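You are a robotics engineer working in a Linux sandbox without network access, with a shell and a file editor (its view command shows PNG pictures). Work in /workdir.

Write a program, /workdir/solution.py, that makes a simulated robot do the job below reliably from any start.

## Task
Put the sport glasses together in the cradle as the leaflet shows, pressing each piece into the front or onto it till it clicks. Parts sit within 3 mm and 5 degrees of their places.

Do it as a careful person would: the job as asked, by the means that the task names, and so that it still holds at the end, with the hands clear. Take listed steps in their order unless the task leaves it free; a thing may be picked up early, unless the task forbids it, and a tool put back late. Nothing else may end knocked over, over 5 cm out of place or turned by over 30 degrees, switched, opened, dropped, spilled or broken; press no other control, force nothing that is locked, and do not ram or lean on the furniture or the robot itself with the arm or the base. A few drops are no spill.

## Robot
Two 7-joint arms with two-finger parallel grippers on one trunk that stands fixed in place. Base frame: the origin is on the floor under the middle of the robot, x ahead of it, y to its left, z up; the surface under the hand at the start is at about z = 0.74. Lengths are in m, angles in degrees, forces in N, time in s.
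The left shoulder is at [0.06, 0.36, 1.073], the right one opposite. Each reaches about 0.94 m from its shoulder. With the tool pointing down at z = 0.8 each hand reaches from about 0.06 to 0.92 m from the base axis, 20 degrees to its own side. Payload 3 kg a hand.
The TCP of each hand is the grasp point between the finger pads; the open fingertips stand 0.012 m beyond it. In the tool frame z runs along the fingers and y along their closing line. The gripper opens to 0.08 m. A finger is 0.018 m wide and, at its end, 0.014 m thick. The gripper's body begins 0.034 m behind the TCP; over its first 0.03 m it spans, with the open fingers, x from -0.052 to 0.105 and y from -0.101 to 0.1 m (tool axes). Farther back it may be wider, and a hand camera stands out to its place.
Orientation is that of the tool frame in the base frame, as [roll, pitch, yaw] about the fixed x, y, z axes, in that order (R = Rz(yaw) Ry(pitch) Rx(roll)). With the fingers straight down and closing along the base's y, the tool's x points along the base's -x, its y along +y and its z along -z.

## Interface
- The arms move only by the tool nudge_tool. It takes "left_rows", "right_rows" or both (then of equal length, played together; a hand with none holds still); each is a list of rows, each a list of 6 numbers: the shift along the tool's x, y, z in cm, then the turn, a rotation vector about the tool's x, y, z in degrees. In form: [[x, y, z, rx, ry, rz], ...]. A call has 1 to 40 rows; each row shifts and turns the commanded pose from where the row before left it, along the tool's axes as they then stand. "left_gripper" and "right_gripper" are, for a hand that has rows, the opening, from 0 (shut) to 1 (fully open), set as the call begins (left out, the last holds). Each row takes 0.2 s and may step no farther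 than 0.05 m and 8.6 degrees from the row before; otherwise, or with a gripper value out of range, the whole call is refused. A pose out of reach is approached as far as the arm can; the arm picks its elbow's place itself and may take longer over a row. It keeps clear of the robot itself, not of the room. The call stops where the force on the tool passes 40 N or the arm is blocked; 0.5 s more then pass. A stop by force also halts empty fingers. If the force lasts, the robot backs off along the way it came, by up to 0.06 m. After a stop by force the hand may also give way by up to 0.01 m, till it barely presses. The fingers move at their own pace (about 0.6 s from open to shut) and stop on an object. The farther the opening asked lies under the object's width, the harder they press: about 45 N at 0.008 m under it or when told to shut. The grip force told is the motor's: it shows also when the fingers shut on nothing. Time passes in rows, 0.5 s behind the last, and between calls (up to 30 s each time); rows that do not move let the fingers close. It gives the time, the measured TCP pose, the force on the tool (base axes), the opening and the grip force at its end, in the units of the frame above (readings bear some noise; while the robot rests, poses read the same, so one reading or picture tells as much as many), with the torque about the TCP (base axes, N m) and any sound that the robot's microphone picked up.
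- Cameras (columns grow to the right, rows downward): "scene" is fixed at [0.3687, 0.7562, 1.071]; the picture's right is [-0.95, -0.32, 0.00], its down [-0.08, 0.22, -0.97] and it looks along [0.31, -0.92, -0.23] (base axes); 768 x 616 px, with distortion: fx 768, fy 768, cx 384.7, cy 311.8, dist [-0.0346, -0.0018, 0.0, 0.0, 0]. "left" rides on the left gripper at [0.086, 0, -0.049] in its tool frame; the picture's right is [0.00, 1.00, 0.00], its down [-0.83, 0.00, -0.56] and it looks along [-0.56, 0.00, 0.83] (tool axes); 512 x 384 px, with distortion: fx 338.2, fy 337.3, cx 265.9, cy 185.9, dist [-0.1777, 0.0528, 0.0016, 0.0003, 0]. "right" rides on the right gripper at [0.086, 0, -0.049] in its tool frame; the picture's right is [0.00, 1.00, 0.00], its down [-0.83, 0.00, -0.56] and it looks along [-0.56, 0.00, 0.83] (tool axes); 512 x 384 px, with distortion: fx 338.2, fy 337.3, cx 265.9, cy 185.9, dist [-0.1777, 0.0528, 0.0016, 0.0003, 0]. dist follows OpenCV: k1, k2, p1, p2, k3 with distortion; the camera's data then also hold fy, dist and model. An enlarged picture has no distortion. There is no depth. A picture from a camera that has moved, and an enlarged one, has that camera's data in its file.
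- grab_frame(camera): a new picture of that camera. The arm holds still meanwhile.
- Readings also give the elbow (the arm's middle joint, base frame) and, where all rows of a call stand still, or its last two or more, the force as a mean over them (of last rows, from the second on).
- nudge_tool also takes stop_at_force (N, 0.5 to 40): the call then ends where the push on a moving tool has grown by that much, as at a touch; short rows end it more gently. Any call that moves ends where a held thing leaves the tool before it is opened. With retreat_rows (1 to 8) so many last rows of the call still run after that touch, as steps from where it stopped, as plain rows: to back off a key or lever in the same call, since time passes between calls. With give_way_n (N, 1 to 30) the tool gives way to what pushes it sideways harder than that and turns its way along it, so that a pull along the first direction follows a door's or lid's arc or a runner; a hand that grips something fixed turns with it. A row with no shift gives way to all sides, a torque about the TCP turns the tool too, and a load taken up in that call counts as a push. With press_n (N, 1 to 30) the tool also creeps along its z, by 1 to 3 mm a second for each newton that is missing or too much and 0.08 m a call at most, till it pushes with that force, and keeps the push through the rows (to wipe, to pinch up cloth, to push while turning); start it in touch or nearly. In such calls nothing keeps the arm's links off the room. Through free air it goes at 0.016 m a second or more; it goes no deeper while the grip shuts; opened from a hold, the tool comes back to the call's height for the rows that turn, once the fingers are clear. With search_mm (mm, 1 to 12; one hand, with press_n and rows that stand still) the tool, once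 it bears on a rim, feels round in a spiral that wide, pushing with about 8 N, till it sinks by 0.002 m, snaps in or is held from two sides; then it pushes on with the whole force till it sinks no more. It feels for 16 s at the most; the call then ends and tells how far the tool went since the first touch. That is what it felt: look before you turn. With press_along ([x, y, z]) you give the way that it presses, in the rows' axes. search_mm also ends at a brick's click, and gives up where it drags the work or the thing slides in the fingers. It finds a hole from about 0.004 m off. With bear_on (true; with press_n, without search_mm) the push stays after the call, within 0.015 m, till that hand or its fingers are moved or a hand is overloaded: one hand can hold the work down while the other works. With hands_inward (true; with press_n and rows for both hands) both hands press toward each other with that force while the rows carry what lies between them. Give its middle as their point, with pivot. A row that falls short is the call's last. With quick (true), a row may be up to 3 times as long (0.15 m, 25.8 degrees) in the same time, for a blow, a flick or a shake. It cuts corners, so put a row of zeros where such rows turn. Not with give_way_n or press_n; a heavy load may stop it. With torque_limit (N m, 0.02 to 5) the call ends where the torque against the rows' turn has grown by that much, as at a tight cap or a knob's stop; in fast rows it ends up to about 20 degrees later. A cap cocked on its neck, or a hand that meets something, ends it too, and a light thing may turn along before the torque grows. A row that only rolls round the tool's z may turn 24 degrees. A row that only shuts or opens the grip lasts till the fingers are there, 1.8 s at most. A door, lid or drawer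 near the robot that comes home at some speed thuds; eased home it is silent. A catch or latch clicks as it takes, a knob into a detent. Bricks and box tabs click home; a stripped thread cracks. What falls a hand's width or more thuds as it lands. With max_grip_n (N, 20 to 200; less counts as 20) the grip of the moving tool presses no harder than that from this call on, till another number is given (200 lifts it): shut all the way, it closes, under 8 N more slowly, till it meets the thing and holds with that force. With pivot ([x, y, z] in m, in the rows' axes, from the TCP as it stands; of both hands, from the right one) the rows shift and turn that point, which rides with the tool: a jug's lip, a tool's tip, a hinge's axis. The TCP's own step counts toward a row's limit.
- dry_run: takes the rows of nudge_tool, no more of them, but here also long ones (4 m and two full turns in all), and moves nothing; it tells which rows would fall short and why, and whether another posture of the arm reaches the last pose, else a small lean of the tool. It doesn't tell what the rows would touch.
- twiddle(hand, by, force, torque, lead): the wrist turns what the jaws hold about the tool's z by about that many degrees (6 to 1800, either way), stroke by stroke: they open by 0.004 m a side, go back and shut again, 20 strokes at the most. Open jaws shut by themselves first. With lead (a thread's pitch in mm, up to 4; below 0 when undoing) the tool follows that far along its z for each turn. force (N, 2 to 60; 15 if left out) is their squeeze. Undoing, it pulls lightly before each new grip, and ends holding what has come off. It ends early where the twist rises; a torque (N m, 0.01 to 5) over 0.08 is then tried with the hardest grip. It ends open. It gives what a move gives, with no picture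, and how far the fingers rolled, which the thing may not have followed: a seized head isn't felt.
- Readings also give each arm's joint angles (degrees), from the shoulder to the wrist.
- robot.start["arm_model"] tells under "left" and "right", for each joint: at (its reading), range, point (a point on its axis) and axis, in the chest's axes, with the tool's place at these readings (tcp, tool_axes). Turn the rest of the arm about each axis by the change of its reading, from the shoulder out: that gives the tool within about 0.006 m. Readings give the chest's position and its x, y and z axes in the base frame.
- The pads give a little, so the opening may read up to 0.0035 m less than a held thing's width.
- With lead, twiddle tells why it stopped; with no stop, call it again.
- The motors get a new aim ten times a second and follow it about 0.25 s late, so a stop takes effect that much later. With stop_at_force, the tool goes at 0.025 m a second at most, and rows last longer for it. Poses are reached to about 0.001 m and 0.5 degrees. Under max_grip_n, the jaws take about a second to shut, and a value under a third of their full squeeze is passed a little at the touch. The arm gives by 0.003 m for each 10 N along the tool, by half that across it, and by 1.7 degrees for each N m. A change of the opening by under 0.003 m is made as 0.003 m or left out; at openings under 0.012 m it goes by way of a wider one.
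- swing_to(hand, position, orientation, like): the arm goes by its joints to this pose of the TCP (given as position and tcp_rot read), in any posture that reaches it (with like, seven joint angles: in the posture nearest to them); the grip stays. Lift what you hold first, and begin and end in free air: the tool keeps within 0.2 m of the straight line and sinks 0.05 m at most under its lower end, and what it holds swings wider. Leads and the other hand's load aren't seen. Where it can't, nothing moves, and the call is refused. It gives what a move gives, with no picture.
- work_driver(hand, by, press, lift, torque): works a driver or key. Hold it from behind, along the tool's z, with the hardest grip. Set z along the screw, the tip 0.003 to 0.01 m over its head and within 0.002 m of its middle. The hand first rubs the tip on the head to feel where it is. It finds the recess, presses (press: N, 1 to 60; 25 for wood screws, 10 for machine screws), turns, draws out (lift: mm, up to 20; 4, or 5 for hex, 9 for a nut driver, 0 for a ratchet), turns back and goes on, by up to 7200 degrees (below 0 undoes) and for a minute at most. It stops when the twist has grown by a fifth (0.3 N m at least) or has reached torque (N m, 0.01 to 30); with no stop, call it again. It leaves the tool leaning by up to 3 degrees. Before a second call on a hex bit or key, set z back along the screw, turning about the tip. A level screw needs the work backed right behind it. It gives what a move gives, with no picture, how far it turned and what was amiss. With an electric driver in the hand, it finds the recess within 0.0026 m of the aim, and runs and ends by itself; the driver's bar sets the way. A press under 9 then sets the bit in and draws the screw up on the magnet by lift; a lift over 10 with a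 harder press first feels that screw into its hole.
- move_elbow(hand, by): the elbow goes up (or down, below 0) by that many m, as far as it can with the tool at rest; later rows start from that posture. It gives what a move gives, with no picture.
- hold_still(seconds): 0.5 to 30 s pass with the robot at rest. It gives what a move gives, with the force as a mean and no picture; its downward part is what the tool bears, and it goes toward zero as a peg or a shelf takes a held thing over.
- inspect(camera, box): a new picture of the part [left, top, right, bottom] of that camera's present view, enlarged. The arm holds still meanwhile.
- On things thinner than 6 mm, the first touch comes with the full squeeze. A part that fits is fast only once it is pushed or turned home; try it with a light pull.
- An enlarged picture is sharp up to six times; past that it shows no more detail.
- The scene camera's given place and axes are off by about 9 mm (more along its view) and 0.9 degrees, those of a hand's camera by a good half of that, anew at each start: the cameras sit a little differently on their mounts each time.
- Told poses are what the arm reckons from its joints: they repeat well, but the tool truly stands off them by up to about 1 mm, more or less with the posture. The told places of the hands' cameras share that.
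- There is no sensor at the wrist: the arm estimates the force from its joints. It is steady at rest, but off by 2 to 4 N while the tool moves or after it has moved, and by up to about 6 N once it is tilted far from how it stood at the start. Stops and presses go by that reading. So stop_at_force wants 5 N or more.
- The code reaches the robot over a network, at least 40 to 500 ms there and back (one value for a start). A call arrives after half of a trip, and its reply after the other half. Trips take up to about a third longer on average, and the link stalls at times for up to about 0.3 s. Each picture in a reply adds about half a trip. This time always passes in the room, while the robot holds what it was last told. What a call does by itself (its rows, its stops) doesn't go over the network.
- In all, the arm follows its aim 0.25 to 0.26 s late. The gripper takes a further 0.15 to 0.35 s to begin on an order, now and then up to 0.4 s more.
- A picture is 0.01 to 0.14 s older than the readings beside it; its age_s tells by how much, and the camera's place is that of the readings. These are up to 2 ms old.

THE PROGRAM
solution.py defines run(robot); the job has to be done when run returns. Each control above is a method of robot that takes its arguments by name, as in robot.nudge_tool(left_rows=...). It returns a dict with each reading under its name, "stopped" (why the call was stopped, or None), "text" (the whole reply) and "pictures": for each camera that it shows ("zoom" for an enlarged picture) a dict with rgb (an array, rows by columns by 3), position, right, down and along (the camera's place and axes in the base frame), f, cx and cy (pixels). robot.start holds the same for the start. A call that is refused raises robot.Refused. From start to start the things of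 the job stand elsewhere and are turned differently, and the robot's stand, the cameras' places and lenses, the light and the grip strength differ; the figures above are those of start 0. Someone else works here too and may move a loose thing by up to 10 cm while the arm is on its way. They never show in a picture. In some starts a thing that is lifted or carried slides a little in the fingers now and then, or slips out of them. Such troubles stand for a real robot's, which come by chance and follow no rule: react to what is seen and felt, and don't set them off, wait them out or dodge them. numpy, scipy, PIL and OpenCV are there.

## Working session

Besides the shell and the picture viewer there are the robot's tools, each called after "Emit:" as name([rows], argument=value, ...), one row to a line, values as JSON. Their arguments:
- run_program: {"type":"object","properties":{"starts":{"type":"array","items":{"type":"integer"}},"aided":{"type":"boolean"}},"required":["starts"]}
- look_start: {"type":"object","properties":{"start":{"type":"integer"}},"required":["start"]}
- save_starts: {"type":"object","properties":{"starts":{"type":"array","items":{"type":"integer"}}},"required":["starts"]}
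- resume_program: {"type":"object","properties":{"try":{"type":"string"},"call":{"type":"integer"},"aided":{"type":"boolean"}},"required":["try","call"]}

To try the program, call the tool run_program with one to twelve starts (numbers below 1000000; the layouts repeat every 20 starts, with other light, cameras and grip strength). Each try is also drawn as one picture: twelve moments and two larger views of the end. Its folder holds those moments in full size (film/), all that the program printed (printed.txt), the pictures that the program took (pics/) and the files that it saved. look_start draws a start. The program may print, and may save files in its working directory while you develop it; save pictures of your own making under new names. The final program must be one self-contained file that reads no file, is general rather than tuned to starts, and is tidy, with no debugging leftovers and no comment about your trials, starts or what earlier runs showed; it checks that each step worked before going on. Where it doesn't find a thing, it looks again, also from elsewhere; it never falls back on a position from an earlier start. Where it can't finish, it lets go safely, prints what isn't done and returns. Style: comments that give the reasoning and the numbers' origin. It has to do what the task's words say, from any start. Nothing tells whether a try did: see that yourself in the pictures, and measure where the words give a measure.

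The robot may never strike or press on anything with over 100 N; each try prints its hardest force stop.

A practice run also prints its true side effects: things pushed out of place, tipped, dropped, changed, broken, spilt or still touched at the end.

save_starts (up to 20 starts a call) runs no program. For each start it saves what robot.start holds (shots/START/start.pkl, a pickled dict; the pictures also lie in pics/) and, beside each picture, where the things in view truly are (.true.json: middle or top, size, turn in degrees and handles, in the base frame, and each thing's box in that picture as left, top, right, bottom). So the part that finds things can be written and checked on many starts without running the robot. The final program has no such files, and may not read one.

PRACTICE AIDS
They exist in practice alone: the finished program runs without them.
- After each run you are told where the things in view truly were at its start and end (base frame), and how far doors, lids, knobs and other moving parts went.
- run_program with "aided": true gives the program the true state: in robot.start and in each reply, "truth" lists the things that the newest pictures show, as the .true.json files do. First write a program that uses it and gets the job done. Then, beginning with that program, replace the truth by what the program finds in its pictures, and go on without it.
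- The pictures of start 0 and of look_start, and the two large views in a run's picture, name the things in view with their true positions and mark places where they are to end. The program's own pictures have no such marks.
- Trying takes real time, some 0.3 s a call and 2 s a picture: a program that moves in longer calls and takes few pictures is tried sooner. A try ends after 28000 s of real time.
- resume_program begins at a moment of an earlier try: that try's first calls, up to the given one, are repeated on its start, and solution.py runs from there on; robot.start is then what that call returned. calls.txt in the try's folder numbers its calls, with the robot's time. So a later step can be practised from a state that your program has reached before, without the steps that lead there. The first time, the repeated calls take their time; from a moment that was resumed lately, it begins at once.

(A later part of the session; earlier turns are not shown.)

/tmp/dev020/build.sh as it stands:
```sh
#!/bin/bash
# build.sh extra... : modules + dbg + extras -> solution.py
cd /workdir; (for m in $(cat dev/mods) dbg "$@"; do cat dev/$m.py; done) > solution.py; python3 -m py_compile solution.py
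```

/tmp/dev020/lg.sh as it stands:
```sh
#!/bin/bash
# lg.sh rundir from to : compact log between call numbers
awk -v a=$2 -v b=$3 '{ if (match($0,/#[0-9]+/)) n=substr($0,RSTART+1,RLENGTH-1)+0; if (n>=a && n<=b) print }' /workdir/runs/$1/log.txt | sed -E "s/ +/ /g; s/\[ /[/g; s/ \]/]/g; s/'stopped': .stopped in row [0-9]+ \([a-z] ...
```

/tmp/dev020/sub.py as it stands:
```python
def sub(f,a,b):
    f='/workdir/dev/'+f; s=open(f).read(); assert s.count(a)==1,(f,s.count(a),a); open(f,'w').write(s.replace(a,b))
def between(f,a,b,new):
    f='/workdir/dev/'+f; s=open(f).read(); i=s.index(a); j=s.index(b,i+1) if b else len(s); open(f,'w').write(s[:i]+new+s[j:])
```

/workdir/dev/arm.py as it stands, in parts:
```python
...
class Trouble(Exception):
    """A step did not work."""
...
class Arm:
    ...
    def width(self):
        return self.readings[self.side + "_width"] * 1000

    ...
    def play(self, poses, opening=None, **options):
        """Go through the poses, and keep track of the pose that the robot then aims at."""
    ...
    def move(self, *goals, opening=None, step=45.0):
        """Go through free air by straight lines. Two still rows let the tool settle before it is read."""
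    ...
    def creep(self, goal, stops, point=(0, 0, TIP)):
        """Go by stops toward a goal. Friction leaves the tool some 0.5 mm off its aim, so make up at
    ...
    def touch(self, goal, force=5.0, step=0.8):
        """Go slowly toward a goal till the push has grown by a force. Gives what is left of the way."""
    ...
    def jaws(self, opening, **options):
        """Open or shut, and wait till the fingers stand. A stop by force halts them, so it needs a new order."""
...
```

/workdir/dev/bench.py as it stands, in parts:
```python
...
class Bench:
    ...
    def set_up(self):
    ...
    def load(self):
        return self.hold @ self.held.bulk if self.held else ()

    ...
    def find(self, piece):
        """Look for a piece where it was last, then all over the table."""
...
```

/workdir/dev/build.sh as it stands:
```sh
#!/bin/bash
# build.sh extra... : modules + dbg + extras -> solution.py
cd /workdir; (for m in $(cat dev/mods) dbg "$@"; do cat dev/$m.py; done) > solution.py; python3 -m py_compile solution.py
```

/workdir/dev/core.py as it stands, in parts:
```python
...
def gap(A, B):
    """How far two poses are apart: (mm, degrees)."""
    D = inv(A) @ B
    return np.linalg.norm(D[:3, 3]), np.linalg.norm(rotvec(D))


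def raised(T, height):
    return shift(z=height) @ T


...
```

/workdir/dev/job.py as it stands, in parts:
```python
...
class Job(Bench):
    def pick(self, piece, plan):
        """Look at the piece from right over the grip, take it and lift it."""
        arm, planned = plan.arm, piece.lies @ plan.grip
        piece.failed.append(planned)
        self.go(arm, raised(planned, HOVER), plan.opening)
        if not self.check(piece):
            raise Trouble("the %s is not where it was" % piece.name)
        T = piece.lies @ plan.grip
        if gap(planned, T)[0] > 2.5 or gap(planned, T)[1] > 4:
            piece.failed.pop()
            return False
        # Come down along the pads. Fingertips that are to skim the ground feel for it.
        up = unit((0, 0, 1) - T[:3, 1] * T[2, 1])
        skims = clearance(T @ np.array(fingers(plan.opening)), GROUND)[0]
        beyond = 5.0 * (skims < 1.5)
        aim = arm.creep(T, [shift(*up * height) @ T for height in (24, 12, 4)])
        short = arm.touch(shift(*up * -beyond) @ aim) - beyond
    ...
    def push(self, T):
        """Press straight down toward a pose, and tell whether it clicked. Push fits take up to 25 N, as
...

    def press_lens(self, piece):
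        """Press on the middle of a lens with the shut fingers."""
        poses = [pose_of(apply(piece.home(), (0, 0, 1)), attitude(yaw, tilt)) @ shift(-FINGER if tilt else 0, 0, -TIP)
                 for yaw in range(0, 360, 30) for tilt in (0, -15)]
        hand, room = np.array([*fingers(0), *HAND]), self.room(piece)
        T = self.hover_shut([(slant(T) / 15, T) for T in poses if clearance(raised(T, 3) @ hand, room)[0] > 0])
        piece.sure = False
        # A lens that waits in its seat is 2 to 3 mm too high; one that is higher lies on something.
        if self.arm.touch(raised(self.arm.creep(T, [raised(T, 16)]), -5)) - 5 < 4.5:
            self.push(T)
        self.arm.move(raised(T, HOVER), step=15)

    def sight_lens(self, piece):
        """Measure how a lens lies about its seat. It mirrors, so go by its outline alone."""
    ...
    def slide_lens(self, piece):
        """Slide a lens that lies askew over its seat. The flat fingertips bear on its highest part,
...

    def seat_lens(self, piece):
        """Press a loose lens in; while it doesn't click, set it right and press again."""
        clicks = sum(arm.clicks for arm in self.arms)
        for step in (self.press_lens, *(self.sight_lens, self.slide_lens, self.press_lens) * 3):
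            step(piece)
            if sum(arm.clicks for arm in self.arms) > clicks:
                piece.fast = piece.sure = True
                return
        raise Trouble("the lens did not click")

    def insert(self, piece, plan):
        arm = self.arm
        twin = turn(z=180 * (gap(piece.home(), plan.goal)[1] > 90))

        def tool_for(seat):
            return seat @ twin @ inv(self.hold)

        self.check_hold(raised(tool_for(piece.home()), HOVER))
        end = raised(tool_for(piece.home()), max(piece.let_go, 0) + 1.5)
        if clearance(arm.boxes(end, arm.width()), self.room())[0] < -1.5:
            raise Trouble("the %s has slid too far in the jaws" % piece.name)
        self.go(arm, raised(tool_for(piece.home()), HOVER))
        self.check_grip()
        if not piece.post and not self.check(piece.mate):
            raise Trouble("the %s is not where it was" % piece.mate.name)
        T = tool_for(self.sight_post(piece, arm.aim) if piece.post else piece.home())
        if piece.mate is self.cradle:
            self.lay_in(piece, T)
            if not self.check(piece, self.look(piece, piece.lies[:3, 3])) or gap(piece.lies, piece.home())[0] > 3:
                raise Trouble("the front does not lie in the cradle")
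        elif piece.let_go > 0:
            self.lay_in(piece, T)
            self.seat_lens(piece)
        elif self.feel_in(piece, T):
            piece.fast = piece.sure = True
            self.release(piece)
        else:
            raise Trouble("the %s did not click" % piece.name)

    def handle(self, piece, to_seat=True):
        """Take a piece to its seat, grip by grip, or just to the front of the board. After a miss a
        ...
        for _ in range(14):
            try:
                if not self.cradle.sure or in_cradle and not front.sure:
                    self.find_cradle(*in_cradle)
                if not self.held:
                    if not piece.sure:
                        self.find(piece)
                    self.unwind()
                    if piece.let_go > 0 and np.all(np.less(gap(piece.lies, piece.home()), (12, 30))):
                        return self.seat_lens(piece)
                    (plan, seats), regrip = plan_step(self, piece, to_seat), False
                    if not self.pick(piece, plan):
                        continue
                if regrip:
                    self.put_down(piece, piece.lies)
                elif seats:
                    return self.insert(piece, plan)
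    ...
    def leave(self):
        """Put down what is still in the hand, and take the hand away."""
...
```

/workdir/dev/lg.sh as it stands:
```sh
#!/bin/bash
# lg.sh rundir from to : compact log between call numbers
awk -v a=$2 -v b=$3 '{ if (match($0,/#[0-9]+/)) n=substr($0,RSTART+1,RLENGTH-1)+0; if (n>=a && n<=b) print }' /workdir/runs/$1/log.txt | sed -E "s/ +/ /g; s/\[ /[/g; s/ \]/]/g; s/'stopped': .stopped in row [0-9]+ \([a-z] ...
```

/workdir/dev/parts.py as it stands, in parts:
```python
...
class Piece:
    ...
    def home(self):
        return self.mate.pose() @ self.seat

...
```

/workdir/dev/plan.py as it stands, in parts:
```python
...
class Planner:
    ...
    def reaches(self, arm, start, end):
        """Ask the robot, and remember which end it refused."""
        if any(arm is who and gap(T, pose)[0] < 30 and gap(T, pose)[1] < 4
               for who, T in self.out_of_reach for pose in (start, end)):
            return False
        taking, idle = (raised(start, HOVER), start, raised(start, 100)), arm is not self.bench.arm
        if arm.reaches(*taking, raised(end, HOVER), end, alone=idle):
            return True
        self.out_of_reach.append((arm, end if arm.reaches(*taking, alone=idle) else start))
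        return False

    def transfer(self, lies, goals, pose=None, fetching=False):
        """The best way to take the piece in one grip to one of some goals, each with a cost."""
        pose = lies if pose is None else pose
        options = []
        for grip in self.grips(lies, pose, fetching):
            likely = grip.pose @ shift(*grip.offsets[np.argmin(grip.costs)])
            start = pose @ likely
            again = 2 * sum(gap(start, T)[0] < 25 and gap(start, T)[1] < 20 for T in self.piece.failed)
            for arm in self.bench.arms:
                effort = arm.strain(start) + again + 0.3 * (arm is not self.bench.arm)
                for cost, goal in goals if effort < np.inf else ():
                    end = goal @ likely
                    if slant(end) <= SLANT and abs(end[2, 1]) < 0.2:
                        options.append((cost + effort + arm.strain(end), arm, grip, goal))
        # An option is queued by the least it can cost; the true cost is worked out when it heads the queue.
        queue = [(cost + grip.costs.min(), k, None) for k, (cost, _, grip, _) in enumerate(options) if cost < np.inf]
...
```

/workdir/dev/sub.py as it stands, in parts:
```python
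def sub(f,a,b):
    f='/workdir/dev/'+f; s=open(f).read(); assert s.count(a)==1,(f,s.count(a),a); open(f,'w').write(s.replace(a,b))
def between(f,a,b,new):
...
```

Emit:
run_program(starts=[2,3,9,10,11,18], aided=true)

```text
start 2: the program ran to its end; ended at 317 s after 195 calls; force stops 0; side effects: none; picture: runs/024_start2/film.png
truly, at the start (base frame, m): frame front middle [0.791, 0.183, 0.767], turned -97.0 degrees; left mirror lens middle [0.673, 0.168, 0.764], turned -97.0 degrees; nose pad middle [0.549, -0.048, 0.753], turned -24.0 degrees; brow pad middle [0.482, -0.112, 0.753], turned 178.0 degrees; side shield middle [0.659, -0.204, 0.772], turned -97.0 degrees; left sport temple middle [0.738, -0.207, 0.816], turned -97.0 degrees; ear grip middle [0.781, -0.156, 0.753], turned 75.0 degrees; right mirror lens middle [0.683, 0.252, 0.764], turned -97.0 degrees; nose pad middle [0.699, 0.205, 0.753], turned 21.0 degrees; brow pad middle [0.481, 0.0, 0.753], turned -81.0 degrees; side shield middle [0.669, -0.118, 0.772], turned -97.0 degrees; right sport temple middle [0.747, -0.133, 0.816], turned -97.0 degrees; ear grip middle [0.571, -0.136, 0.753], turned -128.0 degrees; brown mailer left wall top middle [0.571, -0.321, 0.741], turned to 0.0 degrees (shut 90.0, open 0.0); brown mailer left outer wall middle [0.567, -0.356, 0.741], turned to -0.0 degrees (shut 90.0, open 0.0); brown mailer left inner wall middle [0.575, -0.287, 0.741], turned to 0.0 degrees (shut 90.0, open 0.0)
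truly, at the end (base frame, m): frame front middle [0.676, 0.024, 0.769], turned -97.0 degrees; left mirror lens middle [0.669, -0.013, 0.766], turned -97.0 degrees; nose pad middle [0.549, -0.048, 0.753], turned -34.0 degrees; brow pad middle [0.482, -0.112, 0.753], turned 178.0 degrees; side shield middle [0.659, -0.204, 0.772], turned -97.0 degrees; left sport temple middle [0.738, -0.207, 0.816], turned -97.0 degrees; ear grip middle [0.781, -0.156, 0.753], turned 76.0 degrees; right mirror lens middle [0.677, 0.061, 0.766], turned -97.0 degrees; nose pad middle [0.7, 0.205, 0.753], turned 17.0 degrees; brow pad middle [0.481, -0.001, 0.753], turned -81.0 degrees; side shield middle [0.669, -0.118, 0.772], turned -97.0 degrees; right sport temple middle [0.747, -0.134, 0.816], turned -97.0 degrees; ear grip middle [0.571, -0.136, 0.753], turned -129.0 degrees
truly, parts that move: brown mailer left wall top turns from 90 (shut) to 0 (open) degrees: 0 at the start, 0 to 0 on the way, 0 at the end; brown mailer left outer wall turns from 90 (shut) to 0 (open) degrees: -0 at the start, -0 to -0 on the way, -0 at the end; brown mailer left inner wall turns from 90 (shut) to 0 (open) degrees: 0 at the start, 0 to 0 on the way, 0 at the end
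OFFSET [3.53 0.6  0.  ] -4
OFFSET [0.38 4.39 0.  ] 4
calls 195 real 347 ll----------

start 3: the program ran to its end; ended at 400 s after 243 calls; force stops 2, the hardest at 114 N; side effects: none; picture: runs/024_start3/film.png
truly, at the start (base frame, m): frame front middle [0.691, 0.15, 0.767], turned -93.0 degrees; left mirror lens middle [0.573, 0.127, 0.764], turned -93.0 degrees; nose pad middle [0.502, -0.067, 0.753], turned -35.0 degrees; brow pad middle [0.462, -0.011, 0.753], turned -68.0 degrees; side shield middle [0.581, -0.245, 0.772], turned -93.0 degrees; left sport temple middle [0.661, -0.244, 0.816], turned -93.0 degrees; ear grip middle [0.405, -0.098, 0.753], turned -53.0 degrees; right mirror lens middle [0.578, 0.212, 0.764], turned -93.0 degrees; nose pad middle [0.639, 0.255, 0.744], turned -121.0 degrees; brow pad middle [0.696, -0.118, 0.753], turned -64.0 degrees; side shield middle [0.586, -0.159, 0.772], turned -93.0 degrees; right sport temple middle [0.665, -0.169, 0.816], turned -93.0 degrees; ear grip middle [0.639, -0.333, 0.744], turned 71.0 degrees; brown mailer left inner wall middle [0.502, -0.333, 0.741], turned to 0.0 degrees (shut 90.0, open 0.0); brown mailer left wall top middle [0.5, -0.367, 0.741], turned to 0.0 degrees (shut 90.0, open 0.0); brown mailer left outer wall middle [0.498, -0.402, 0.741], turned to -0.0 degrees (shut 90.0, open 0.0)
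truly, at the end (base frame, m): frame front middle [0.585, -0.016, 0.769], turned -93.0 degrees; left mirror lens middle [0.58, -0.053, 0.766], turned -93.0 degrees; nose pad middle [0.502, -0.067, 0.753], turned -42.0 degrees; brow pad middle [0.462, -0.011, 0.753], turned -68.0 degrees; side shield middle [0.581, -0.245, 0.772], turned -93.0 degrees; left sport temple middle [0.661, -0.243, 0.816], turned -93.0 degrees; ear grip middle [0.405, -0.098, 0.753], turned -55.0 degrees; right mirror lens middle [0.584, 0.021, 0.766], turned -93.0 degrees; nose pad middle [0.639, 0.255, 0.744], turned -121.0 degrees; brow pad middle [0.697, -0.118, 0.753], turned -64.0 degrees; side shield middle [0.587, -0.159, 0.772], turned -93.0 degrees; right sport temple middle [0.666, -0.17, 0.816], turned -93.0 degrees; ear grip middle [0.639, -0.333, 0.744], turned 71.0 degrees
truly, parts that move: brown mailer left inner wall turns from 90 (shut) to 0 (open) degrees: 0 at the start, 0 to 0 on the way, 0 at the end; brown mailer left wall top turns from 90 (shut) to 0 (open) degrees: 0 at the start, 0 to 0 on the way, 0 at the end; brown mailer left outer wall turns from 90 (shut) to 0 (open) degrees: -0 at the start, -0 to -0 on the way, -0 at the end
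OFFSET [-2.27  3.45  0.  ] 3
OFFSET [-3.4   2.87  0.  ] 0
calls 243 real 494 ll----------

start 9: the program ran to its end; ended at 527 s after 289 calls; force stops 0; side effects: none; picture: runs/024_start9/film.png
truly, at the start (base frame, m): frame front middle [0.69, 0.118, 0.767], turned -94.0 degrees; left mirror lens middle [0.572, 0.098, 0.764], turned -94.0 degrees; nose pad middle [0.427, 0.058, 0.753], turned -5.0 degrees; brow pad middle [0.572, -0.242, 0.753], turned -172.0 degrees; side shield middle [0.572, -0.274, 0.772], turned -94.0 degrees; left sport temple middle [0.652, -0.275, 0.816], turned -94.0 degrees; ear grip middle [0.468, 0.053, 0.753], turned -75.0 degrees; right mirror lens middle [0.578, 0.182, 0.764], turned -94.0 degrees; nose pad middle [0.646, -0.019, 0.753], turned 13.0 degrees; brow pad middle [0.456, -0.241, 0.753], turned 28.0 degrees; side shield middle [0.579, -0.188, 0.772], turned -94.0 degrees; right sport temple middle [0.658, -0.2, 0.816], turned -94.0 degrees; ear grip middle [0.592, -0.352, 0.746], turned 54.0 degrees; brown mailer left inner wall middle [0.531, -0.373, 0.741], turned to 0.0 degrees (shut 90.0, open 0.0); glazing cradle middle [0.577, -0.046, 0.759], turned -94.0 degrees; glasses job board middle [0.552, -0.044, 0.754], turned -94.0 degrees
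truly, at the end (base frame, m): frame front middle [0.583, -0.047, 0.769], turned -93.0 degrees; left mirror lens middle [0.578, -0.084, 0.766], turned -93.0 degrees; nose pad middle [0.427, 0.058, 0.753], turned -8.0 degrees; brow pad middle [0.573, -0.242, 0.753], turned -172.0 degrees; side shield middle [0.573, -0.274, 0.772], turned -94.0 degrees; left sport temple middle [0.652, -0.274, 0.816], turned -94.0 degrees; ear grip middle [0.468, 0.053, 0.753], turned -75.0 degrees; right mirror lens middle [0.582, -0.01, 0.766], turned -93.0 degrees; nose pad middle [0.646, -0.019, 0.753], turned 9.0 degrees; brow pad middle [0.456, -0.241, 0.753], turned 28.0 degrees; side shield middle [0.579, -0.189, 0.772], turned -94.0 degrees; right sport temple middle [0.658, -0.201, 0.816], turned -94.0 degrees; ear grip middle [0.592, -0.352, 0.746], turned 54.0 degrees
truly, parts that move: brown mailer left inner wall turns from 90 (shut) to 0 (open) degrees: 0 at the start, 0 to 0 on the way, 0 at the end
OFFSET [ 4.13 -1.43  0.  ] -3
OFFSET [-4.35  1.38  0.  ] -4
calls 289 real 605 ll----------

start 10: the program ran to its end; ended at 447 s after 292 calls; force stops 0; side effects: none; picture: runs/024_start10/film.png
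truly, at the start (base frame, m): frame front middle [0.669, 0.131, 0.767], turned -94.0 degrees; left mirror lens middle [0.551, 0.109, 0.764], turned -94.0 degrees; nose pad middle [0.604, 0.162, 0.753], turned -35.0 degrees; brow pad middle [0.591, -0.362, 0.744], turned 37.0 degrees; side shield middle [0.556, -0.263, 0.772], turned -94.0 degrees; left sport temple middle [0.636, -0.262, 0.816], turned -94.0 degrees; ear grip middle [0.389, -0.319, 0.746], turned 95.0 degrees; right mirror lens middle [0.557, 0.194, 0.764], turned -94.0 degrees; nose pad middle [0.469, 0.078, 0.753], turned -37.0 degrees; brow pad middle [0.38, -0.172, 0.753], turned -119.0 degrees; side shield middle [0.562, -0.177, 0.772], turned -94.0 degrees; right sport temple middle [0.641, -0.188, 0.816], turned -94.0 degrees; ear grip middle [0.704, -0.169, 0.75], turned -1.0 degrees; glazing cradle middle [0.558, -0.034, 0.759], turned -94.0 degrees; glasses job board middle [0.533, -0.032, 0.754], turned -94.0 degrees; brown mailer left back ear middle [0.521, -0.428, 0.741], turned to 0.0 degrees (shut 90.0, open 0.0)
truly, at the end (base frame, m): frame front middle [0.563, -0.035, 0.769], turned -94.0 degrees; left mirror lens middle [0.558, -0.072, 0.766], turned -94.0 degrees; nose pad middle [0.604, 0.162, 0.753], turned -39.0 degrees; brow pad middle [0.591, -0.362, 0.744], turned 37.0 degrees; side shield middle [0.556, -0.263, 0.772], turned -94.0 degrees; left sport temple middle [0.636, -0.262, 0.816], turned -94.0 degrees; ear grip middle [0.389, -0.319, 0.746], turned 95.0 degrees; right mirror lens middle [0.563, 0.002, 0.766], turned -94.0 degrees; nose pad middle [0.469, 0.078, 0.753], turned -41.0 degrees; brow pad middle [0.38, -0.172, 0.753], turned -119.0 degrees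; side shield middle [0.562, -0.177, 0.772], turned -94.0 degrees; right sport temple middle [0.641, -0.189, 0.816], turned -94.0 degrees; ear grip middle [0.704, -0.169, 0.75], turned -4.0 degrees
truly, parts that move: brown mailer left back ear turns from 90 (shut) to 0 (open) degrees: 0 at the start, 0 to 0 on the way, 0 at the end; brown mailer left inner wall turns from 90 (shut) to 0 (open) degrees: 0 at the start, 0 to 0 on the way, 0 at the end
OFFSET [4.16 0.54 0.  ] 2
OFFSET [-3.96 -0.74  0.  ] -1
calls 292 real 516 ll----------

start 11: the program ran to its end; ended at 497 s after 263 calls; force stops 1, the hardest at 40 N; side effects: none; picture: runs/024_start11/film.png
truly, at the start (base frame, m): frame front middle [0.803, 0.229, 0.767], turned -92.0 degrees; left mirror lens middle [0.686, 0.204, 0.764], turned -92.0 degrees; nose pad middle [0.536, 0.285, 0.753], turned 17.0 degrees; brow pad middle [0.782, -0.271, 0.744], turned -118.0 degrees; side shield middle [0.701, -0.167, 0.772], turned -92.0 degrees; left sport temple middle [0.78, -0.165, 0.816], turned -92.0 degrees; ear grip middle [0.821, 0.03, 0.753], turned -12.0 degrees; right mirror lens middle [0.689, 0.289, 0.764], turned -92.0 degrees; nose pad middle [0.782, 0.068, 0.753], turned 29.0 degrees; brow pad middle [0.837, -0.27, 0.744], turned 103.0 degrees; side shield middle [0.704, -0.081, 0.772], turned -92.0 degrees; right sport temple middle [0.783, -0.09, 0.816], turned -92.0 degrees; ear grip middle [0.631, 0.167, 0.753], turned 114.0 degrees; brown mailer left front ear middle [0.532, -0.331, 0.741], turned to -0.0 degrees (shut 90.0, open 0.0); glazing cradle middle [0.696, 0.061, 0.759], turned -92.0 degrees; glasses job board middle [0.671, 0.062, 0.754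], turned -92.0 degrees
truly, at the end (base frame, m): frame front middle [0.7, 0.06, 0.769], turned -92.0 degrees; left mirror lens middle [0.696, 0.023, 0.766], turned -92.0 degrees; nose pad middle [0.537, 0.284, 0.753], turned 15.0 degrees; brow pad middle [0.782, -0.271, 0.744], turned -118.0 degrees; side shield middle [0.701, -0.167, 0.772], turned -92.0 degrees; left sport temple middle [0.781, -0.164, 0.816], turned -92.0 degrees; ear grip middle [0.822, 0.03, 0.753], turned -13.0 degrees; right mirror lens middle [0.699, 0.097, 0.766], turned -92.0 degrees; nose pad middle [0.782, 0.068, 0.753], turned 28.0 degrees; brow pad middle [0.837, -0.27, 0.744], turned 103.0 degrees; side shield middle [0.705, -0.082, 0.772], turned -92.0 degrees; right sport temple middle [0.784, -0.091, 0.816], turned -92.0 degrees; ear grip middle [0.631, 0.167, 0.753], turned 119.0 degrees
truly, parts that move: brown mailer left front ear turns from 90 (shut) to 0 (open) degrees: -0 at the start, -0 to -0 on the way, -0 at the end; brown mailer left inner wall turns from 90 (shut) to 0 (open) degrees: 0 at the start, 0 to 0 on the way, 0 at the end
OFFSET [4.03 1.42 0.  ] 5
OFFSET [-0.12  4.45  0.  ] -2
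calls 263 real 598 ll----------

start 18: the program ran to its end; ended at 531 s after 331 calls; force stops 0; side effects: none; picture: runs/024_start18/film.png
truly, at the start (base frame, m): frame front middle [0.703, 0.133, 0.767], turned -94.0 degrees; left mirror lens middle [0.585, 0.112, 0.764], turned -94.0 degrees; nose pad middle [0.421, 0.203, 0.753], turned 26.0 degrees; brow pad middle [0.628, -0.232, 0.753], turned -82.0 degrees; side shield middle [0.588, -0.26, 0.772], turned -94.0 degrees; left sport temple middle [0.668, -0.26, 0.816], turned -94.0 degrees; ear grip middle [0.392, -0.197, 0.753], turned -87.0 degrees; right mirror lens middle [0.591, 0.197, 0.764], turned -94.0 degrees; nose pad middle [0.396, 0.167, 0.744], turned -53.0 degrees; brow pad middle [0.423, 0.091, 0.753], turned 144.0 degrees; side shield middle [0.594, -0.174, 0.772], turned -94.0 degrees; right sport temple middle [0.673, -0.185, 0.816], turned -94.0 degrees; ear grip middle [0.734, -0.146, 0.751], turned -4.0 degrees; brown mailer left inner wall middle [0.508, -0.347, 0.741], turned to 0.0 degrees (shut 90.0, open 0.0); nose rest middle [0.648, 0.34, 0.776], turned -94.0 degrees; brown mailer left wall top middle [0.506, -0.381, 0.741], turned to 0.0 degrees (shut 90.0, open 0.0)
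truly, at the end (base frame, m): frame front middle [0.595, -0.032, 0.769], turned -93.0 degrees; left mirror lens middle [0.591, -0.069, 0.766], turned -92.0 degrees; nose pad middle [0.422, 0.203, 0.753], turned 22.0 degrees; brow pad middle [0.628, -0.232, 0.753], turned -82.0 degrees; side shield middle [0.588, -0.26, 0.772], turned -94.0 degrees; left sport temple middle [0.668, -0.259, 0.816], turned -94.0 degrees; ear grip middle [0.393, -0.197, 0.753], turned -87.0 degrees; right mirror lens middle [0.594, 0.005, 0.766], turned -93.0 degrees; nose pad middle [0.396, 0.167, 0.744], turned -53.0 degrees; brow pad middle [0.424, 0.091, 0.753], turned 144.0 degrees; side shield middle [0.594, -0.174, 0.772], turned -94.0 degrees; right sport temple middle [0.673, -0.186, 0.816], turned -94.0 degrees; ear grip middle [0.735, -0.146, 0.751], turned -4.0 degrees
truly, parts that move: brown mailer left inner wall turns from 90 (shut) to 0 (open) degrees: 0 at the start, 0 to 0 on the way, 0 at the end; brown mailer left wall top turns from 90 (shut) to 0 (open) degrees: 0 at the start, 0 to 0 on the way, 0 at the end
OFFSET [2.5  2.72 0.  ] -2
OFFSET [-4.14 -0.44  0.  ] -1
calls 331 real 668 ll----------
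```

```bash
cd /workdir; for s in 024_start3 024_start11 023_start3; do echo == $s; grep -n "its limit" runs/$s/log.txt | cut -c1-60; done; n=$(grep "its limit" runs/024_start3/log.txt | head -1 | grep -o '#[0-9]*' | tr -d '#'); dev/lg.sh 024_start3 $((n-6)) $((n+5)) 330
```

```text
== 024_start3
175:   #119 t=179 l touch 27 to [-38.29  -1.05  24.81 -30.07
321:   #202 t=319 r touch 27 to [38.26  0.25 11.8  30.05  0.
== 024_start11
249:   #151 t=269 l touch 28 to [-37.03   0.16  11.8  -30.02
== 023_start3
310:   #209 t=343 r press_lens 11 to [-35.18   0.47  30.07  
312:   #210 t=345 r rub_in 15 to [-35.63   1.42  30.36  30.4
436:   #300 t=505 r touch 19 to [-37.42   1.98  17.3   29.55
 #115 l move 3 to [-41.46 2.41 82.03 -88.3 4.47 0.2] err [-0.1 -0.2 -0.2] F [-4 -0.8 1.] w 47.1 0.2 
 #116 l go 3 to [-41.49 2.35 81.94 -88.3 4.47 0.2] err [-0.1 -0.1 -0.2] F [-4 -0.7 1.] w 0.0 4.4 
 #117 l move 12 to [-38 -1.05 74.8 -30 0 0.] err [0.1 0.1 0.6] F [-1.8 0.7 0.9] w 0.0 4.3 
 #118 l move 6 to [-38 -1.05 45.8 -30 0 0.] err [0.5 0 -0.] F [-1.6 0.2 1.] w 0.0 4.1 
 #119 l touch 27 to [-38.29 -1.05 24.81 -30.07 -0.06 0.34] err [1 0.1 8.4] F [-1.3 -0.1 1.4] w 0.0 0.1 f5.0 {'stopped': 'stopped in row 19 (left hand): the force on the tool passed its limit at 40 N (the readings are from after the'}
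> push #119
 #120 l push 1 to [-38.13 -1.06 33.19 -29.98 0.01 -0.08] err [0.7 0.1 -0.3] F [-1.8 -0.6 1.7] w 0.0 0.1 
 #121 l touch 20 to [-38.13 -1.06 17.3 -29.98 0.01 -0.08] err [1 0.4 15.3] F [-2.1 -0.5 3.] w 0.0 0.1 f16.0 {STOP}
 #122 l push 1 to [-38.13 -1.06 32.59 -29.98 0.01 -0.08] err [1 0.5 -0.] F [-2 -1 4.] w 0.0 0.5 
 #123 l touch 26 to [-38.13 -1.06 11.8 -29.98 0.01 -0.08] err [1.2 0.8 20.7] F [-2.4 -1.9 4.7] w 0.0 0.0 f27.0 {STOP}
 #124 l push 1 to [-38.13 -1.06 32.49 -29.98 0.01 -0.08] err [1.4 1 -0.2] F [-2.1 -2 4.2] w 0.0 0.1 
```

```bash
cd /workdir; dev/lg.sh 024_start3 200 209 330;  dev/lg.sh 024_start11 146 153 260; dev/lg.sh 023_start3 207 210 200; dev/lg.sh 023_start3 298 301 200; ls runs/024_start3 | grep -v "^p0\|state"; sed -n '119p;202p' runs/024_start3/calls.txt | cut -c1-600; grep -l "its limit" runs/0{18,19,20,21,22}_*/log.txt
```

```text
 #200 r touch 21 to [38.26 0.25 17.3 30.05 0 0.] err [-0.6 1.3 15.7] F [-0.7 0.1 4.2] w 0.0 3.4 f16.0 {STOP}
 #201 r push 1 to [38.26 0.25 33.01 30.05 0 0.] err [-0.3 0.5 0.] F [0.4 -1.6 8.7] w 0.0 3.3 
 #202 r touch 27 to [38.26 0.25 11.8 30.05 0 0.] err [-1.8 1.8 20.8] F [-1.9 1.5 2.2] w 0.0 0.5 f27.0 {'stopped': 'stopped in row 12 (right hand): the force on the tool passed its limit at 114 N (the readings are from after t'}
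 #203 r push 1 to [38.26 0.25 32.6 30.05 0 0.] err [-1.8 1.8 -0.2] F [-1.9 1.4 3.1] w 0.0 0.0 
 #204 r touch 30 to [38.26 0.25 8.8 30.05 0 0.] err [-1.9 2.2 23.5] F [1.6 -1.8 5.7] w 0.0 0.1 f33.0 {STOP}
< push False 
 #205 r move 5 to [38.31 0.38 74.8 30 0 0.] err [-1.8 1.3 -1.3] F [0 1.6 -0.7] w 0.0 0.0 
< press_lens None [38.31 0.38 16.6 0 0 0.17] 
> sight_lens lens #205
 #208 r move 10 to [15.44 13.93 94.63 60 20 0.] err [0.7 0 0.2] F [1.9 0.3 1.1] w 0.0 0.1 
 pic p0209 right look
 #146 l move 6 to [-37.06 0.22 45.8 -30 0 0.] err [-0.1 0.2 -0.2] F [0.9 0.3 0.3] w 0.0 3.4 
 #147 l touch 26 to [-36.97 0.09 24.94 -29.97 0.08 0.07] err [-0.2 0.2 8.8] F [-1.3 -1.4 -0.5] w 0.0 3.6 f5.0 {STOP}
> push #147
 #148 l push 1 to [-37.03 0.16 33.69 -30.02 -0.04 -0.04] err [-0.2 0.2 0.] F [-1.3 -1.5 -0.4] w 0.0 3.8 
 #149 l touch 21 to [-37.03 0.16 17.3 -30.02 -0.04 -0.04] err [0 0.7 16.3] F [-0.9 -1 1.] w 0.0 3.5 f16.0 {STOP}
 #150 l push 1 to [-37.03 0.16 33.59 -30.02 -0.04 -0.04] err [0 0.7 0.] F [-0.6 -0.6 1.5] w 0.0 3.1 
 #151 l touch 28 to [-37.03 0.16 11.8 -30.02 -0.04 -0.04] err [0 0.9 21.8] F [-0.7 -2.5 2.1] w 0.0 0.0 f27.0 {'stopped': 'stopped in row 20 (left hand): the force on the tool passed its limit at 40 N (the readings are from after the'}
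 #152 l push 1 to [-37.03 0.16 33.59 -30.02 -0.04 -0.04] err [0 0.9 -0.1] F [-0.7 -2.1 2.8] w 0.0 0.0 
 #153 l touch 31 to [-37.03 0.16 8.8 -30.02 -0.04 -0.04] err [0.6 2.7 24.3] F [0.2 -0.3 3.7] w 0.0 0.1 f33.0 {STOP}
< push False 
 #207 r move 5 to [-35.62 4.24 45.8 29.82 0 0.] err [-1 -2 0.3] F [-0.1 1.4 1.7] w 0.0 25.7 
 #208 r touch 27 to [-34.86 5.83 24.59 29.84 -0.1 -0.05] err [-0.2 -2.1 8.4] F [-1.6 0.3 2.3] w 0.0 26.1 f5.0 {STOP}
 #209 r press_lens 11 to [-35.18 0.47 30.07 30.2 0.02 0.01] err [-0.4 0.9 3.3] F [-1.6 0.3 2.2] w 9.6 2.6 {'stopped': 'stopped in row 9 (right hand): the force on the tool passed its limit at 40 N (th
> rub_in #209
 #210 r rub_in 15 to [-35.63 1.42 30.36 30.4 -0.08 0.27] err [1.3 1 2.1] F [-0.9 1.3 3.6] w 0.0 0.0 {'stopped': 'stopped in row 7 (right hand): the force on the tool passed its limit at 40 N (the read
 #298 r rub_in 15 to [-37.42 1.98 29.56 29.55 -0.06 0.05] err [0.2 -0.3 2.6] F [0.7 -0.8 7.] w 0.0 0.1 
< rub_in None 
> push #298
 #299 r push 1 to [-37.42 1.98 32.16 29.55 -0.06 0.05] err [0.1 -1 0.4] F [0.4 2.5 3.2] w 0.0 0.3 
 #300 r touch 19 to [-37.42 1.98 17.3 29.55 -0.06 0.05] err [0.1 -0.8 14.9] F [0.7 0 3.1] w 0.0 0.0 f16.0 {'stopped': 'stopped in row 8 (right hand): the force on the tool passed its limit at 40 N (th
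 #301 r push 1 to [-37.42 1.98 32.16 29.55 -0.06 0.05] err [0.1 -0.8 0.2] F [1 -0.2 2.6] w 0.0 0.4 
calls.txt
film
film.png
fits.pkl
joints.txt
log.txt
pics
printed.txt
solution.py
119 179.2 s nudge_tool
202 319.0 s nudge_tool
runs/019_start13/log.txt
runs/020_start4/log.txt
runs/022_start10/log.txtgrep: runs/021_*/log.txt: No such file or directory
```

```bash
cd /workdir; python3 - <<'EOF'
import re,glob
for pat in ('02[02]_*','024_*'):
  ok=[];bad=[]
  for f in sorted(glob.glob('runs/%s/log.txt'%pat)):
    L=open(f).read().split('> press_lens')[1:]
    for b in L:
        b=re.split(r'<!? press_lens',b)[0]; m=re.search(r'touch \d+ to \[([^\]]*)\] err \[([^\]]*)\]',b)
        if not m: continue
        a=[float(x) for x in m[1].split()]; z=a[2]+float(m[2].split()[2])-29.8
        (ok if 'snap' in b else bad).append('%.1f%s%s'%(z,'!'*b.count('its limit'),'t' if abs(a[4])>5 else ''))
  print(pat,'snap',' '.join(sorted(ok)));print('   none',' '.join(sorted(bad)))
EOF
for s in 2 3 9 10 11 18; do echo == $s; sed -E "s/ +/ /g; s/\[ /[/g; s/ \]/]/g" runs/024_start$s/log.txt | grep -E "^< sight_lens|snap|OFFSET" | sed -E 's/.*snap.*/snap/' | cut -c1-110; done
```

```text
02[02]_* snap 1.3 1.5 1.7 1.9 1.9 1.9 1.9 1.9 1.9 1.9 2.0 2.0 2.0 2.0 2.0 2.1 2.1 2.1 2.1 2.1 2.1 2.1 2.1 2.1 2.2 2.2 2.2 2.2 2.2 2.2 2.2 2.3 2.3 2.3 2.3 2.3 2.4 4.0
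   none 3.2!!
024_* snap 1.9 1.9 2.0 2.0 2.0 2.1 2.2 2.2 2.2 2.3 2.3 2.4
   none 3.1 3.2 3.4 3.4! 3.6! 3.9! 6.4 6.5 6.6 6.7 6.9 7.0 7.3 7.4 7.4 7.4 7.6 7.6 8.3
== 2
OFFSET [3.53 0.6 0.] -4.146861349339888
< sight_lens None [-31.8 2.12 21.13 2.03 -13.65 6.67] TRUE-est [-0.2 -0. -0.7] tilt 14 yaw 6
snap
OFFSET [0.38 4.39 0.] 4.435310013475792
snap
== 3
OFFSET [-2.27 3.45 0.] 2.58977084001938
< sight_lens None [-37.33 4.51 17.76 6.42 -0.37 0.89] TRUE-est [-0.2 0.4 0.2] tilt 8 yaw 2
snap
OFFSET [-3.4 2.87 0.] -0.10719514462127044
< sight_lens None [37.19 6. 18.36 9.77 1.2 -1.44] TRUE-est [1.1 -0.4 -0.3] tilt 8 yaw -2
snap
== 9
OFFSET [4.13 -1.43 0.] -3.0243102885729023
< sight_lens None [-30.38 1.14 21.33 -1.29 -14.29 2.85] TRUE-est [0.2 0.9 1.2] tilt 14 yaw 4
< sight_lens None [-31.47 0.53 21.25 -2.14 -12.58 2.01] TRUE-est [-0.5 0.6 0.6] tilt 13 yaw 3
snap
OFFSET [-4.35 1.38 0.] -4.109616085881301
< sight_lens None [33.24 6.13 21.04 -0.44 11.09 -5.63] TRUE-est [0.5 0.4 -0.3] tilt 13 yaw -5
< sight_lens None [34.63 3.38 21.08 -10.02 10.25 -7.94] TRUE-est [-0.5 -1.9 0.7] tilt 13 yaw -8
snap
== 10
OFFSET [4.16 0.54 0.] 1.7711140602404614
< sight_lens None [-32.87 2.54 21.57 -0.1 -10.48 3.42] TRUE-est [-0.6 -0.2 -0.4] tilt 13 yaw 4
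< sight_lens None [-41.39 1.51 19.13 0.65 3.74 -2.83] TRUE-est [-0. 0.3 0.1] tilt 5 yaw -3
snap
OFFSET [-3.96 -0.74 0.] -0.5682648231233411
< sight_lens None [32.67 1.3 22.06 -0.37 8.22 0.13] TRUE-est [0. 0.2 -0.9] tilt 13 yaw -3
< sight_lens None [34.22 1.28 21.79 -7.79 8.04 -2.] TRUE-est [0.5 0.3 0.4] tilt 13 yaw -3
snap
== 11
OFFSET [4.03 1.42 0.] 4.881983182905129
< sight_lens None [-33.68 3.71 20.39 0.19 -12.27 10.79] TRUE-est [0.3 -0.5 0.8] tilt 13 yaw 11
< sight_lens None [-39.23 -5.18 19.5 -3.85 1.86 -6.37] TRUE-est [0.1 0.2 0.7] tilt 6 yaw -6
snap
OFFSET [-0.12 4.45 0.] -2.3006074491253137
< sight_lens None [37.35 5.99 17.65 7.09 -0.52 -2.32] TRUE-est [1.2 -0.3 0.5] tilt 8 yaw -3
snap
== 18
OFFSET [2.5 2.72 0.] -2.4101242719392295
< sight_lens None [-32.01 1.09 21.08 5.15 -10.82 3.15] TRUE-est [0.8 0.7 0.7] tilt 14 yaw 2
< sight_lens None [-37.2 4.56 18.78 5.99 1.39 1.03] TRUE-est [0.7 -0.2 -0.9] tilt 8 yaw 1
snap
OFFSET [-4.14 -0.44 0.] -0.7667991655637234
< sight_lens None [32.85 1.71 21.32 -0.41 10.01 -1.6] TRUE-est [1. -0.2 -0.4] tilt 13 yaw -1
< sight_lens None [34.01 -0.67 20.58 -1.28 11.62 -1.21] TRUE-est [-0.1 1.2 0.4] tilt 13 yaw -2
< sight_lens None [36.05 0.82 21.01 -6.26 5.36 -1.36] TRUE-est [-0. -0.1 -0.1] tilt 9 yaw -2
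snap
```

```bash
cd /workdir/dev; cat > /tmp/ed3.py <<'EOF'
import sys; sys.path.insert(0,'/workdir/dev')
from sub import *
sub('job.py','def press_lens(self, piece):','def press_lens(self, piece, seen_in_seat):')
sub('job.py','''        # A lens that waits in its seat is 2 to 3 mm too high; one that is higher lies on something.
        if self.arm.touch(raised(self.arm.creep(T, [raised(T, 16)]), -5)) - 5 < 4.5:
            self.push(T)
''','''        # A loose lens is 2.1 mm too high in its seat. From 3 mm on it lies on the rim, and must not be forced.
        height = self.arm.touch(raised(self.arm.creep(T, [raised(T, 16)]), -5)) - 5
        if height < 2.75 or seen_in_seat:
            self.push(T)
''')
between('job.py','    def seat_lens','    def insert','''    def seat_lens(self, piece):
        """Press a loose lens in; while it doesn't click, see how it lies, set it right and press again."""
        clicks, seen_in_seat = sum(arm.clicks for arm in self.arms), False
        for _ in range(5):
            self.press_lens(piece, seen_in_seat)
            if sum(arm.clicks for arm in self.arms) > clicks:
                piece.fast = piece.sure = True
                return
            self.sight_lens(piece)
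            seen_in_seat = within(piece.lies, raised(piece.home(), 2), 1.5, 3)
            if not seen_in_seat:
                self.slide_lens(piece)
        raise Trouble("the lens did not click")

''')
sub('job.py','np.all(np.less(gap(piece.lies, piece.home()), (12, 30)))','within(piece.lies, piece.home(), 15, 45)')
sub('core.py','''def raised(T, height):''','''def within(A, B, length, angle):
    return bool(np.all(np.less(gap(A, B), (length, angle))))


def raised(T, height):''')
sub('job.py','if gap(planned, T)[0] > 2.5 or gap(planned, T)[1] > 4:','if not within(planned, T, 2.5, 4):')
sub('plan.py','''        if any(arm is who and gap(T, pose)[0] < 30 and gap(T, pose)[1] < 4
               for who, T in self.out_of_reach for pose in (start, end)):''','''        if any(arm is who and within(T, pose, 30, 4) for who, T in self.out_of_reach for pose in (start, end)):''')
sub('plan.py','sum(gap(start, T)[0] < 25 and gap(start, T)[1] < 20 for T','sum(within(start, T, 25, 20) for T')
EOF
python3 /tmp/ed3.py; cat slides.py; cd /workdir; python3 dev/slides.py runs/020_* runs/022_* 2>&1 | cut -c1-200 | tail -30
```

```text
import sys,re,numpy as np
for run in sys.argv[1:]:
    out=[]
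    for l in open(run+'/log.txt'):
        if l.startswith('> check_hold'): name=l[13:].strip(); F=[]
        m=re.match(r"\s+fit check_hold .* by \[(.*?)\] share (.*)",l)
        if m: F.append((float(m.group(2))-0.2*(len(F)>3)-0.01*np.linalg.norm(np.array(m.group(1).split(),float)[:3]),np.array(m.group(1).split(),float)))
        if l.startswith('< check_hold'):
            s,by=max(F,key=lambda f:f[0]); m=re.search(r'TRUE-est \[(.*?)\]',l); e=np.array(m.group(1).split(),float) if m else np.zeros(3)
            if np.linalg.norm(by[:3])>(2 if 'temple' not in name else 6) or np.abs(e).max()>1.6 or s<0.6: out.append('%s s%.2f by%s err%s'%(name,s,by[:3].round().astype(int),e.round().astype(int)))
    print(run[-12:],*out,sep=' | ')
s/020_start0 | side shield #670 s0.93 by[0 0 1] err[ 0  2 -2] | temple #816 s0.97 by[-1  1  0] err[ 0  2 -6] | temple #839 s0.92 by[ 0 -8  0] err[ 1  0 -2]
s/020_start1 | temple #755 s0.97 by[-1  2  0] err[ 2  2 -2]
/020_start13 | temple #843 s0.94 by[0 6 0] err[ 0  1 -2] | temple #878 s0.92 by[0 3 0] err[ 0  1 -2]
s/020_start3
s/020_start4 | front #171 s0.78 by[ 0 -1  2] err[ 0  2 -1] | nose pad #498 s0.92 by[0 0 1] err[-2  0 -1] | temple #818 s0.94 by[0 6 0] err[0 2 0] | temple #853 s0.94 by[1 5 0] err[0 2 0] | ear grip #9
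s/020_start5
s/020_start6 | front #143 s0.81 by[0 0 1] err[0 2 0] | temple #637 s0.99 by[0 1 0] err[0 2 0]
s/020_start7 | lens #176 s0.91 by[3 0 0] err[0 0 0] | side shield #636 s0.99 by[ 0  0 -1] err[ 0 -2  1]
/022_start10 | lens #192 s0.81 by[-5  0  0] err[-1  0  0]
/022_start11 | temple #824 s0.99 by[ 0 -1  0] err[0 2 0]
/022_start12 | lens #205 s0.96 by[0 0 0] err[2 0 0] | lens #246 s0.90 by[0 0 0] err[ 2 -1 -1] | brow pad #508 s0.99 by[0 0 1] err[ 3  0 -1] | temple #776 s0.96 by[0 2 0] err[0 2 0]
/022_start14 | lens #204 s0.93 by[0 0 0] err[ 2  0 -1] | side shield #612 s0.98 by[ 0  0 -1] err[ 0  0 -2] | temple #715 s0.98 by[ 0 -1  0] err[ 0  2 -2]
/022_start15 | temple #730 s0.96 by[ 0 -3  0] err[ 0  3 -1] | temple #765 s0.98 by[0 1 0] err[ 0  3 -1]
/022_start16 | front #140 s0.85 by[0 0 0] err[0 2 0]
/022_start17 | temple #673 s0.98 by[ 0 -1  0] err[ 1  2 -1]
/022_start19 | ear grip #941 s0.99 by[0 0 0] err[0 0 2]
/022_start22
s/022_start4 | temple #714 s0.92 by[0 6 1] err[ 0  1 -1] | temple #751 s0.89 by[0 7 1] err[ 0  1 -1]
s/022_start7 | temple #770 s0.97 by[ 0 -1  0] err[0 2 0]
s/022_start8 | front #136 s0.77 by[ 0 -1  1] err[0 2 0] | side shield #757 s0.94 by[ 0  0 -1] err[-1  2 -1] | temple #827 s0.97 by[ 0 -1  0] err[ 0  3 -1]
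```

```bash
cd /workdir/dev; cat > t_drop.py <<'EOF'

# forced drops: mode by start; {piece no: where}
_MODES=eval(open('/workdir/dev/modes.txt').read()); _DROP={}
def _drop(self,where):
    p=self.held
    if p and _DROP.get(p.no)==where:
        del _DROP[p.no]; a=self.arm; log('DROP',p.name,where); print('DROP',p.name,where,_CALL[0])
        a.play([a.aim]*4,a.width()+14); a.move(raised(a.aim,60 if p.name=='temple' else 10)); a.jaws(0)
_cg=Job.check_grip
def _cg2(self):
    _drop(self,sys._getframe(1).f_code.co_name); _cg(self)
Job.check_grip=_cg2
def _asm(self):
    me=self.arm.robot.start['left_position']
    s=min(range(20),key=lambda n:np.abs(np.subtract(pickle.load(open('/workdir/shots/%d/start.pkl'%n,'rb'))['left_position'],me)).sum())
    _DROP.update(_MODES[s]); todo=sorted({0,*_DROP})
    self.set_up()
    for p in self.pieces:
        if not p.sure and any(self.pieces[n].hole for n in todo): self.find(p)
    for n in todo:
        try: self.handle(self.pieces[n])
        except Lost as e: print('LOST',e,_CALL[0]); self.leave()
Job.assemble=_asm
EOF
cat > modes.txt <<'EOF'
{1:{3:'pick',4:'check_hold',5:'pick',6:'check_hold'}, 2:{3:'insert',5:'insert'}, 13:{1:'pick',2:'check_hold'}, 3:{0:'pick',1:'insert'}, 4:{0:'check_hold',2:'pick'},
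 7:{7:'pick',8:'check_hold'}, 8:{9:'pick',10:'check_hold'}, 11:{8:'pick',10:'pick'}}
EOF
./build.sh t_drop
```

```text
(no output)
```

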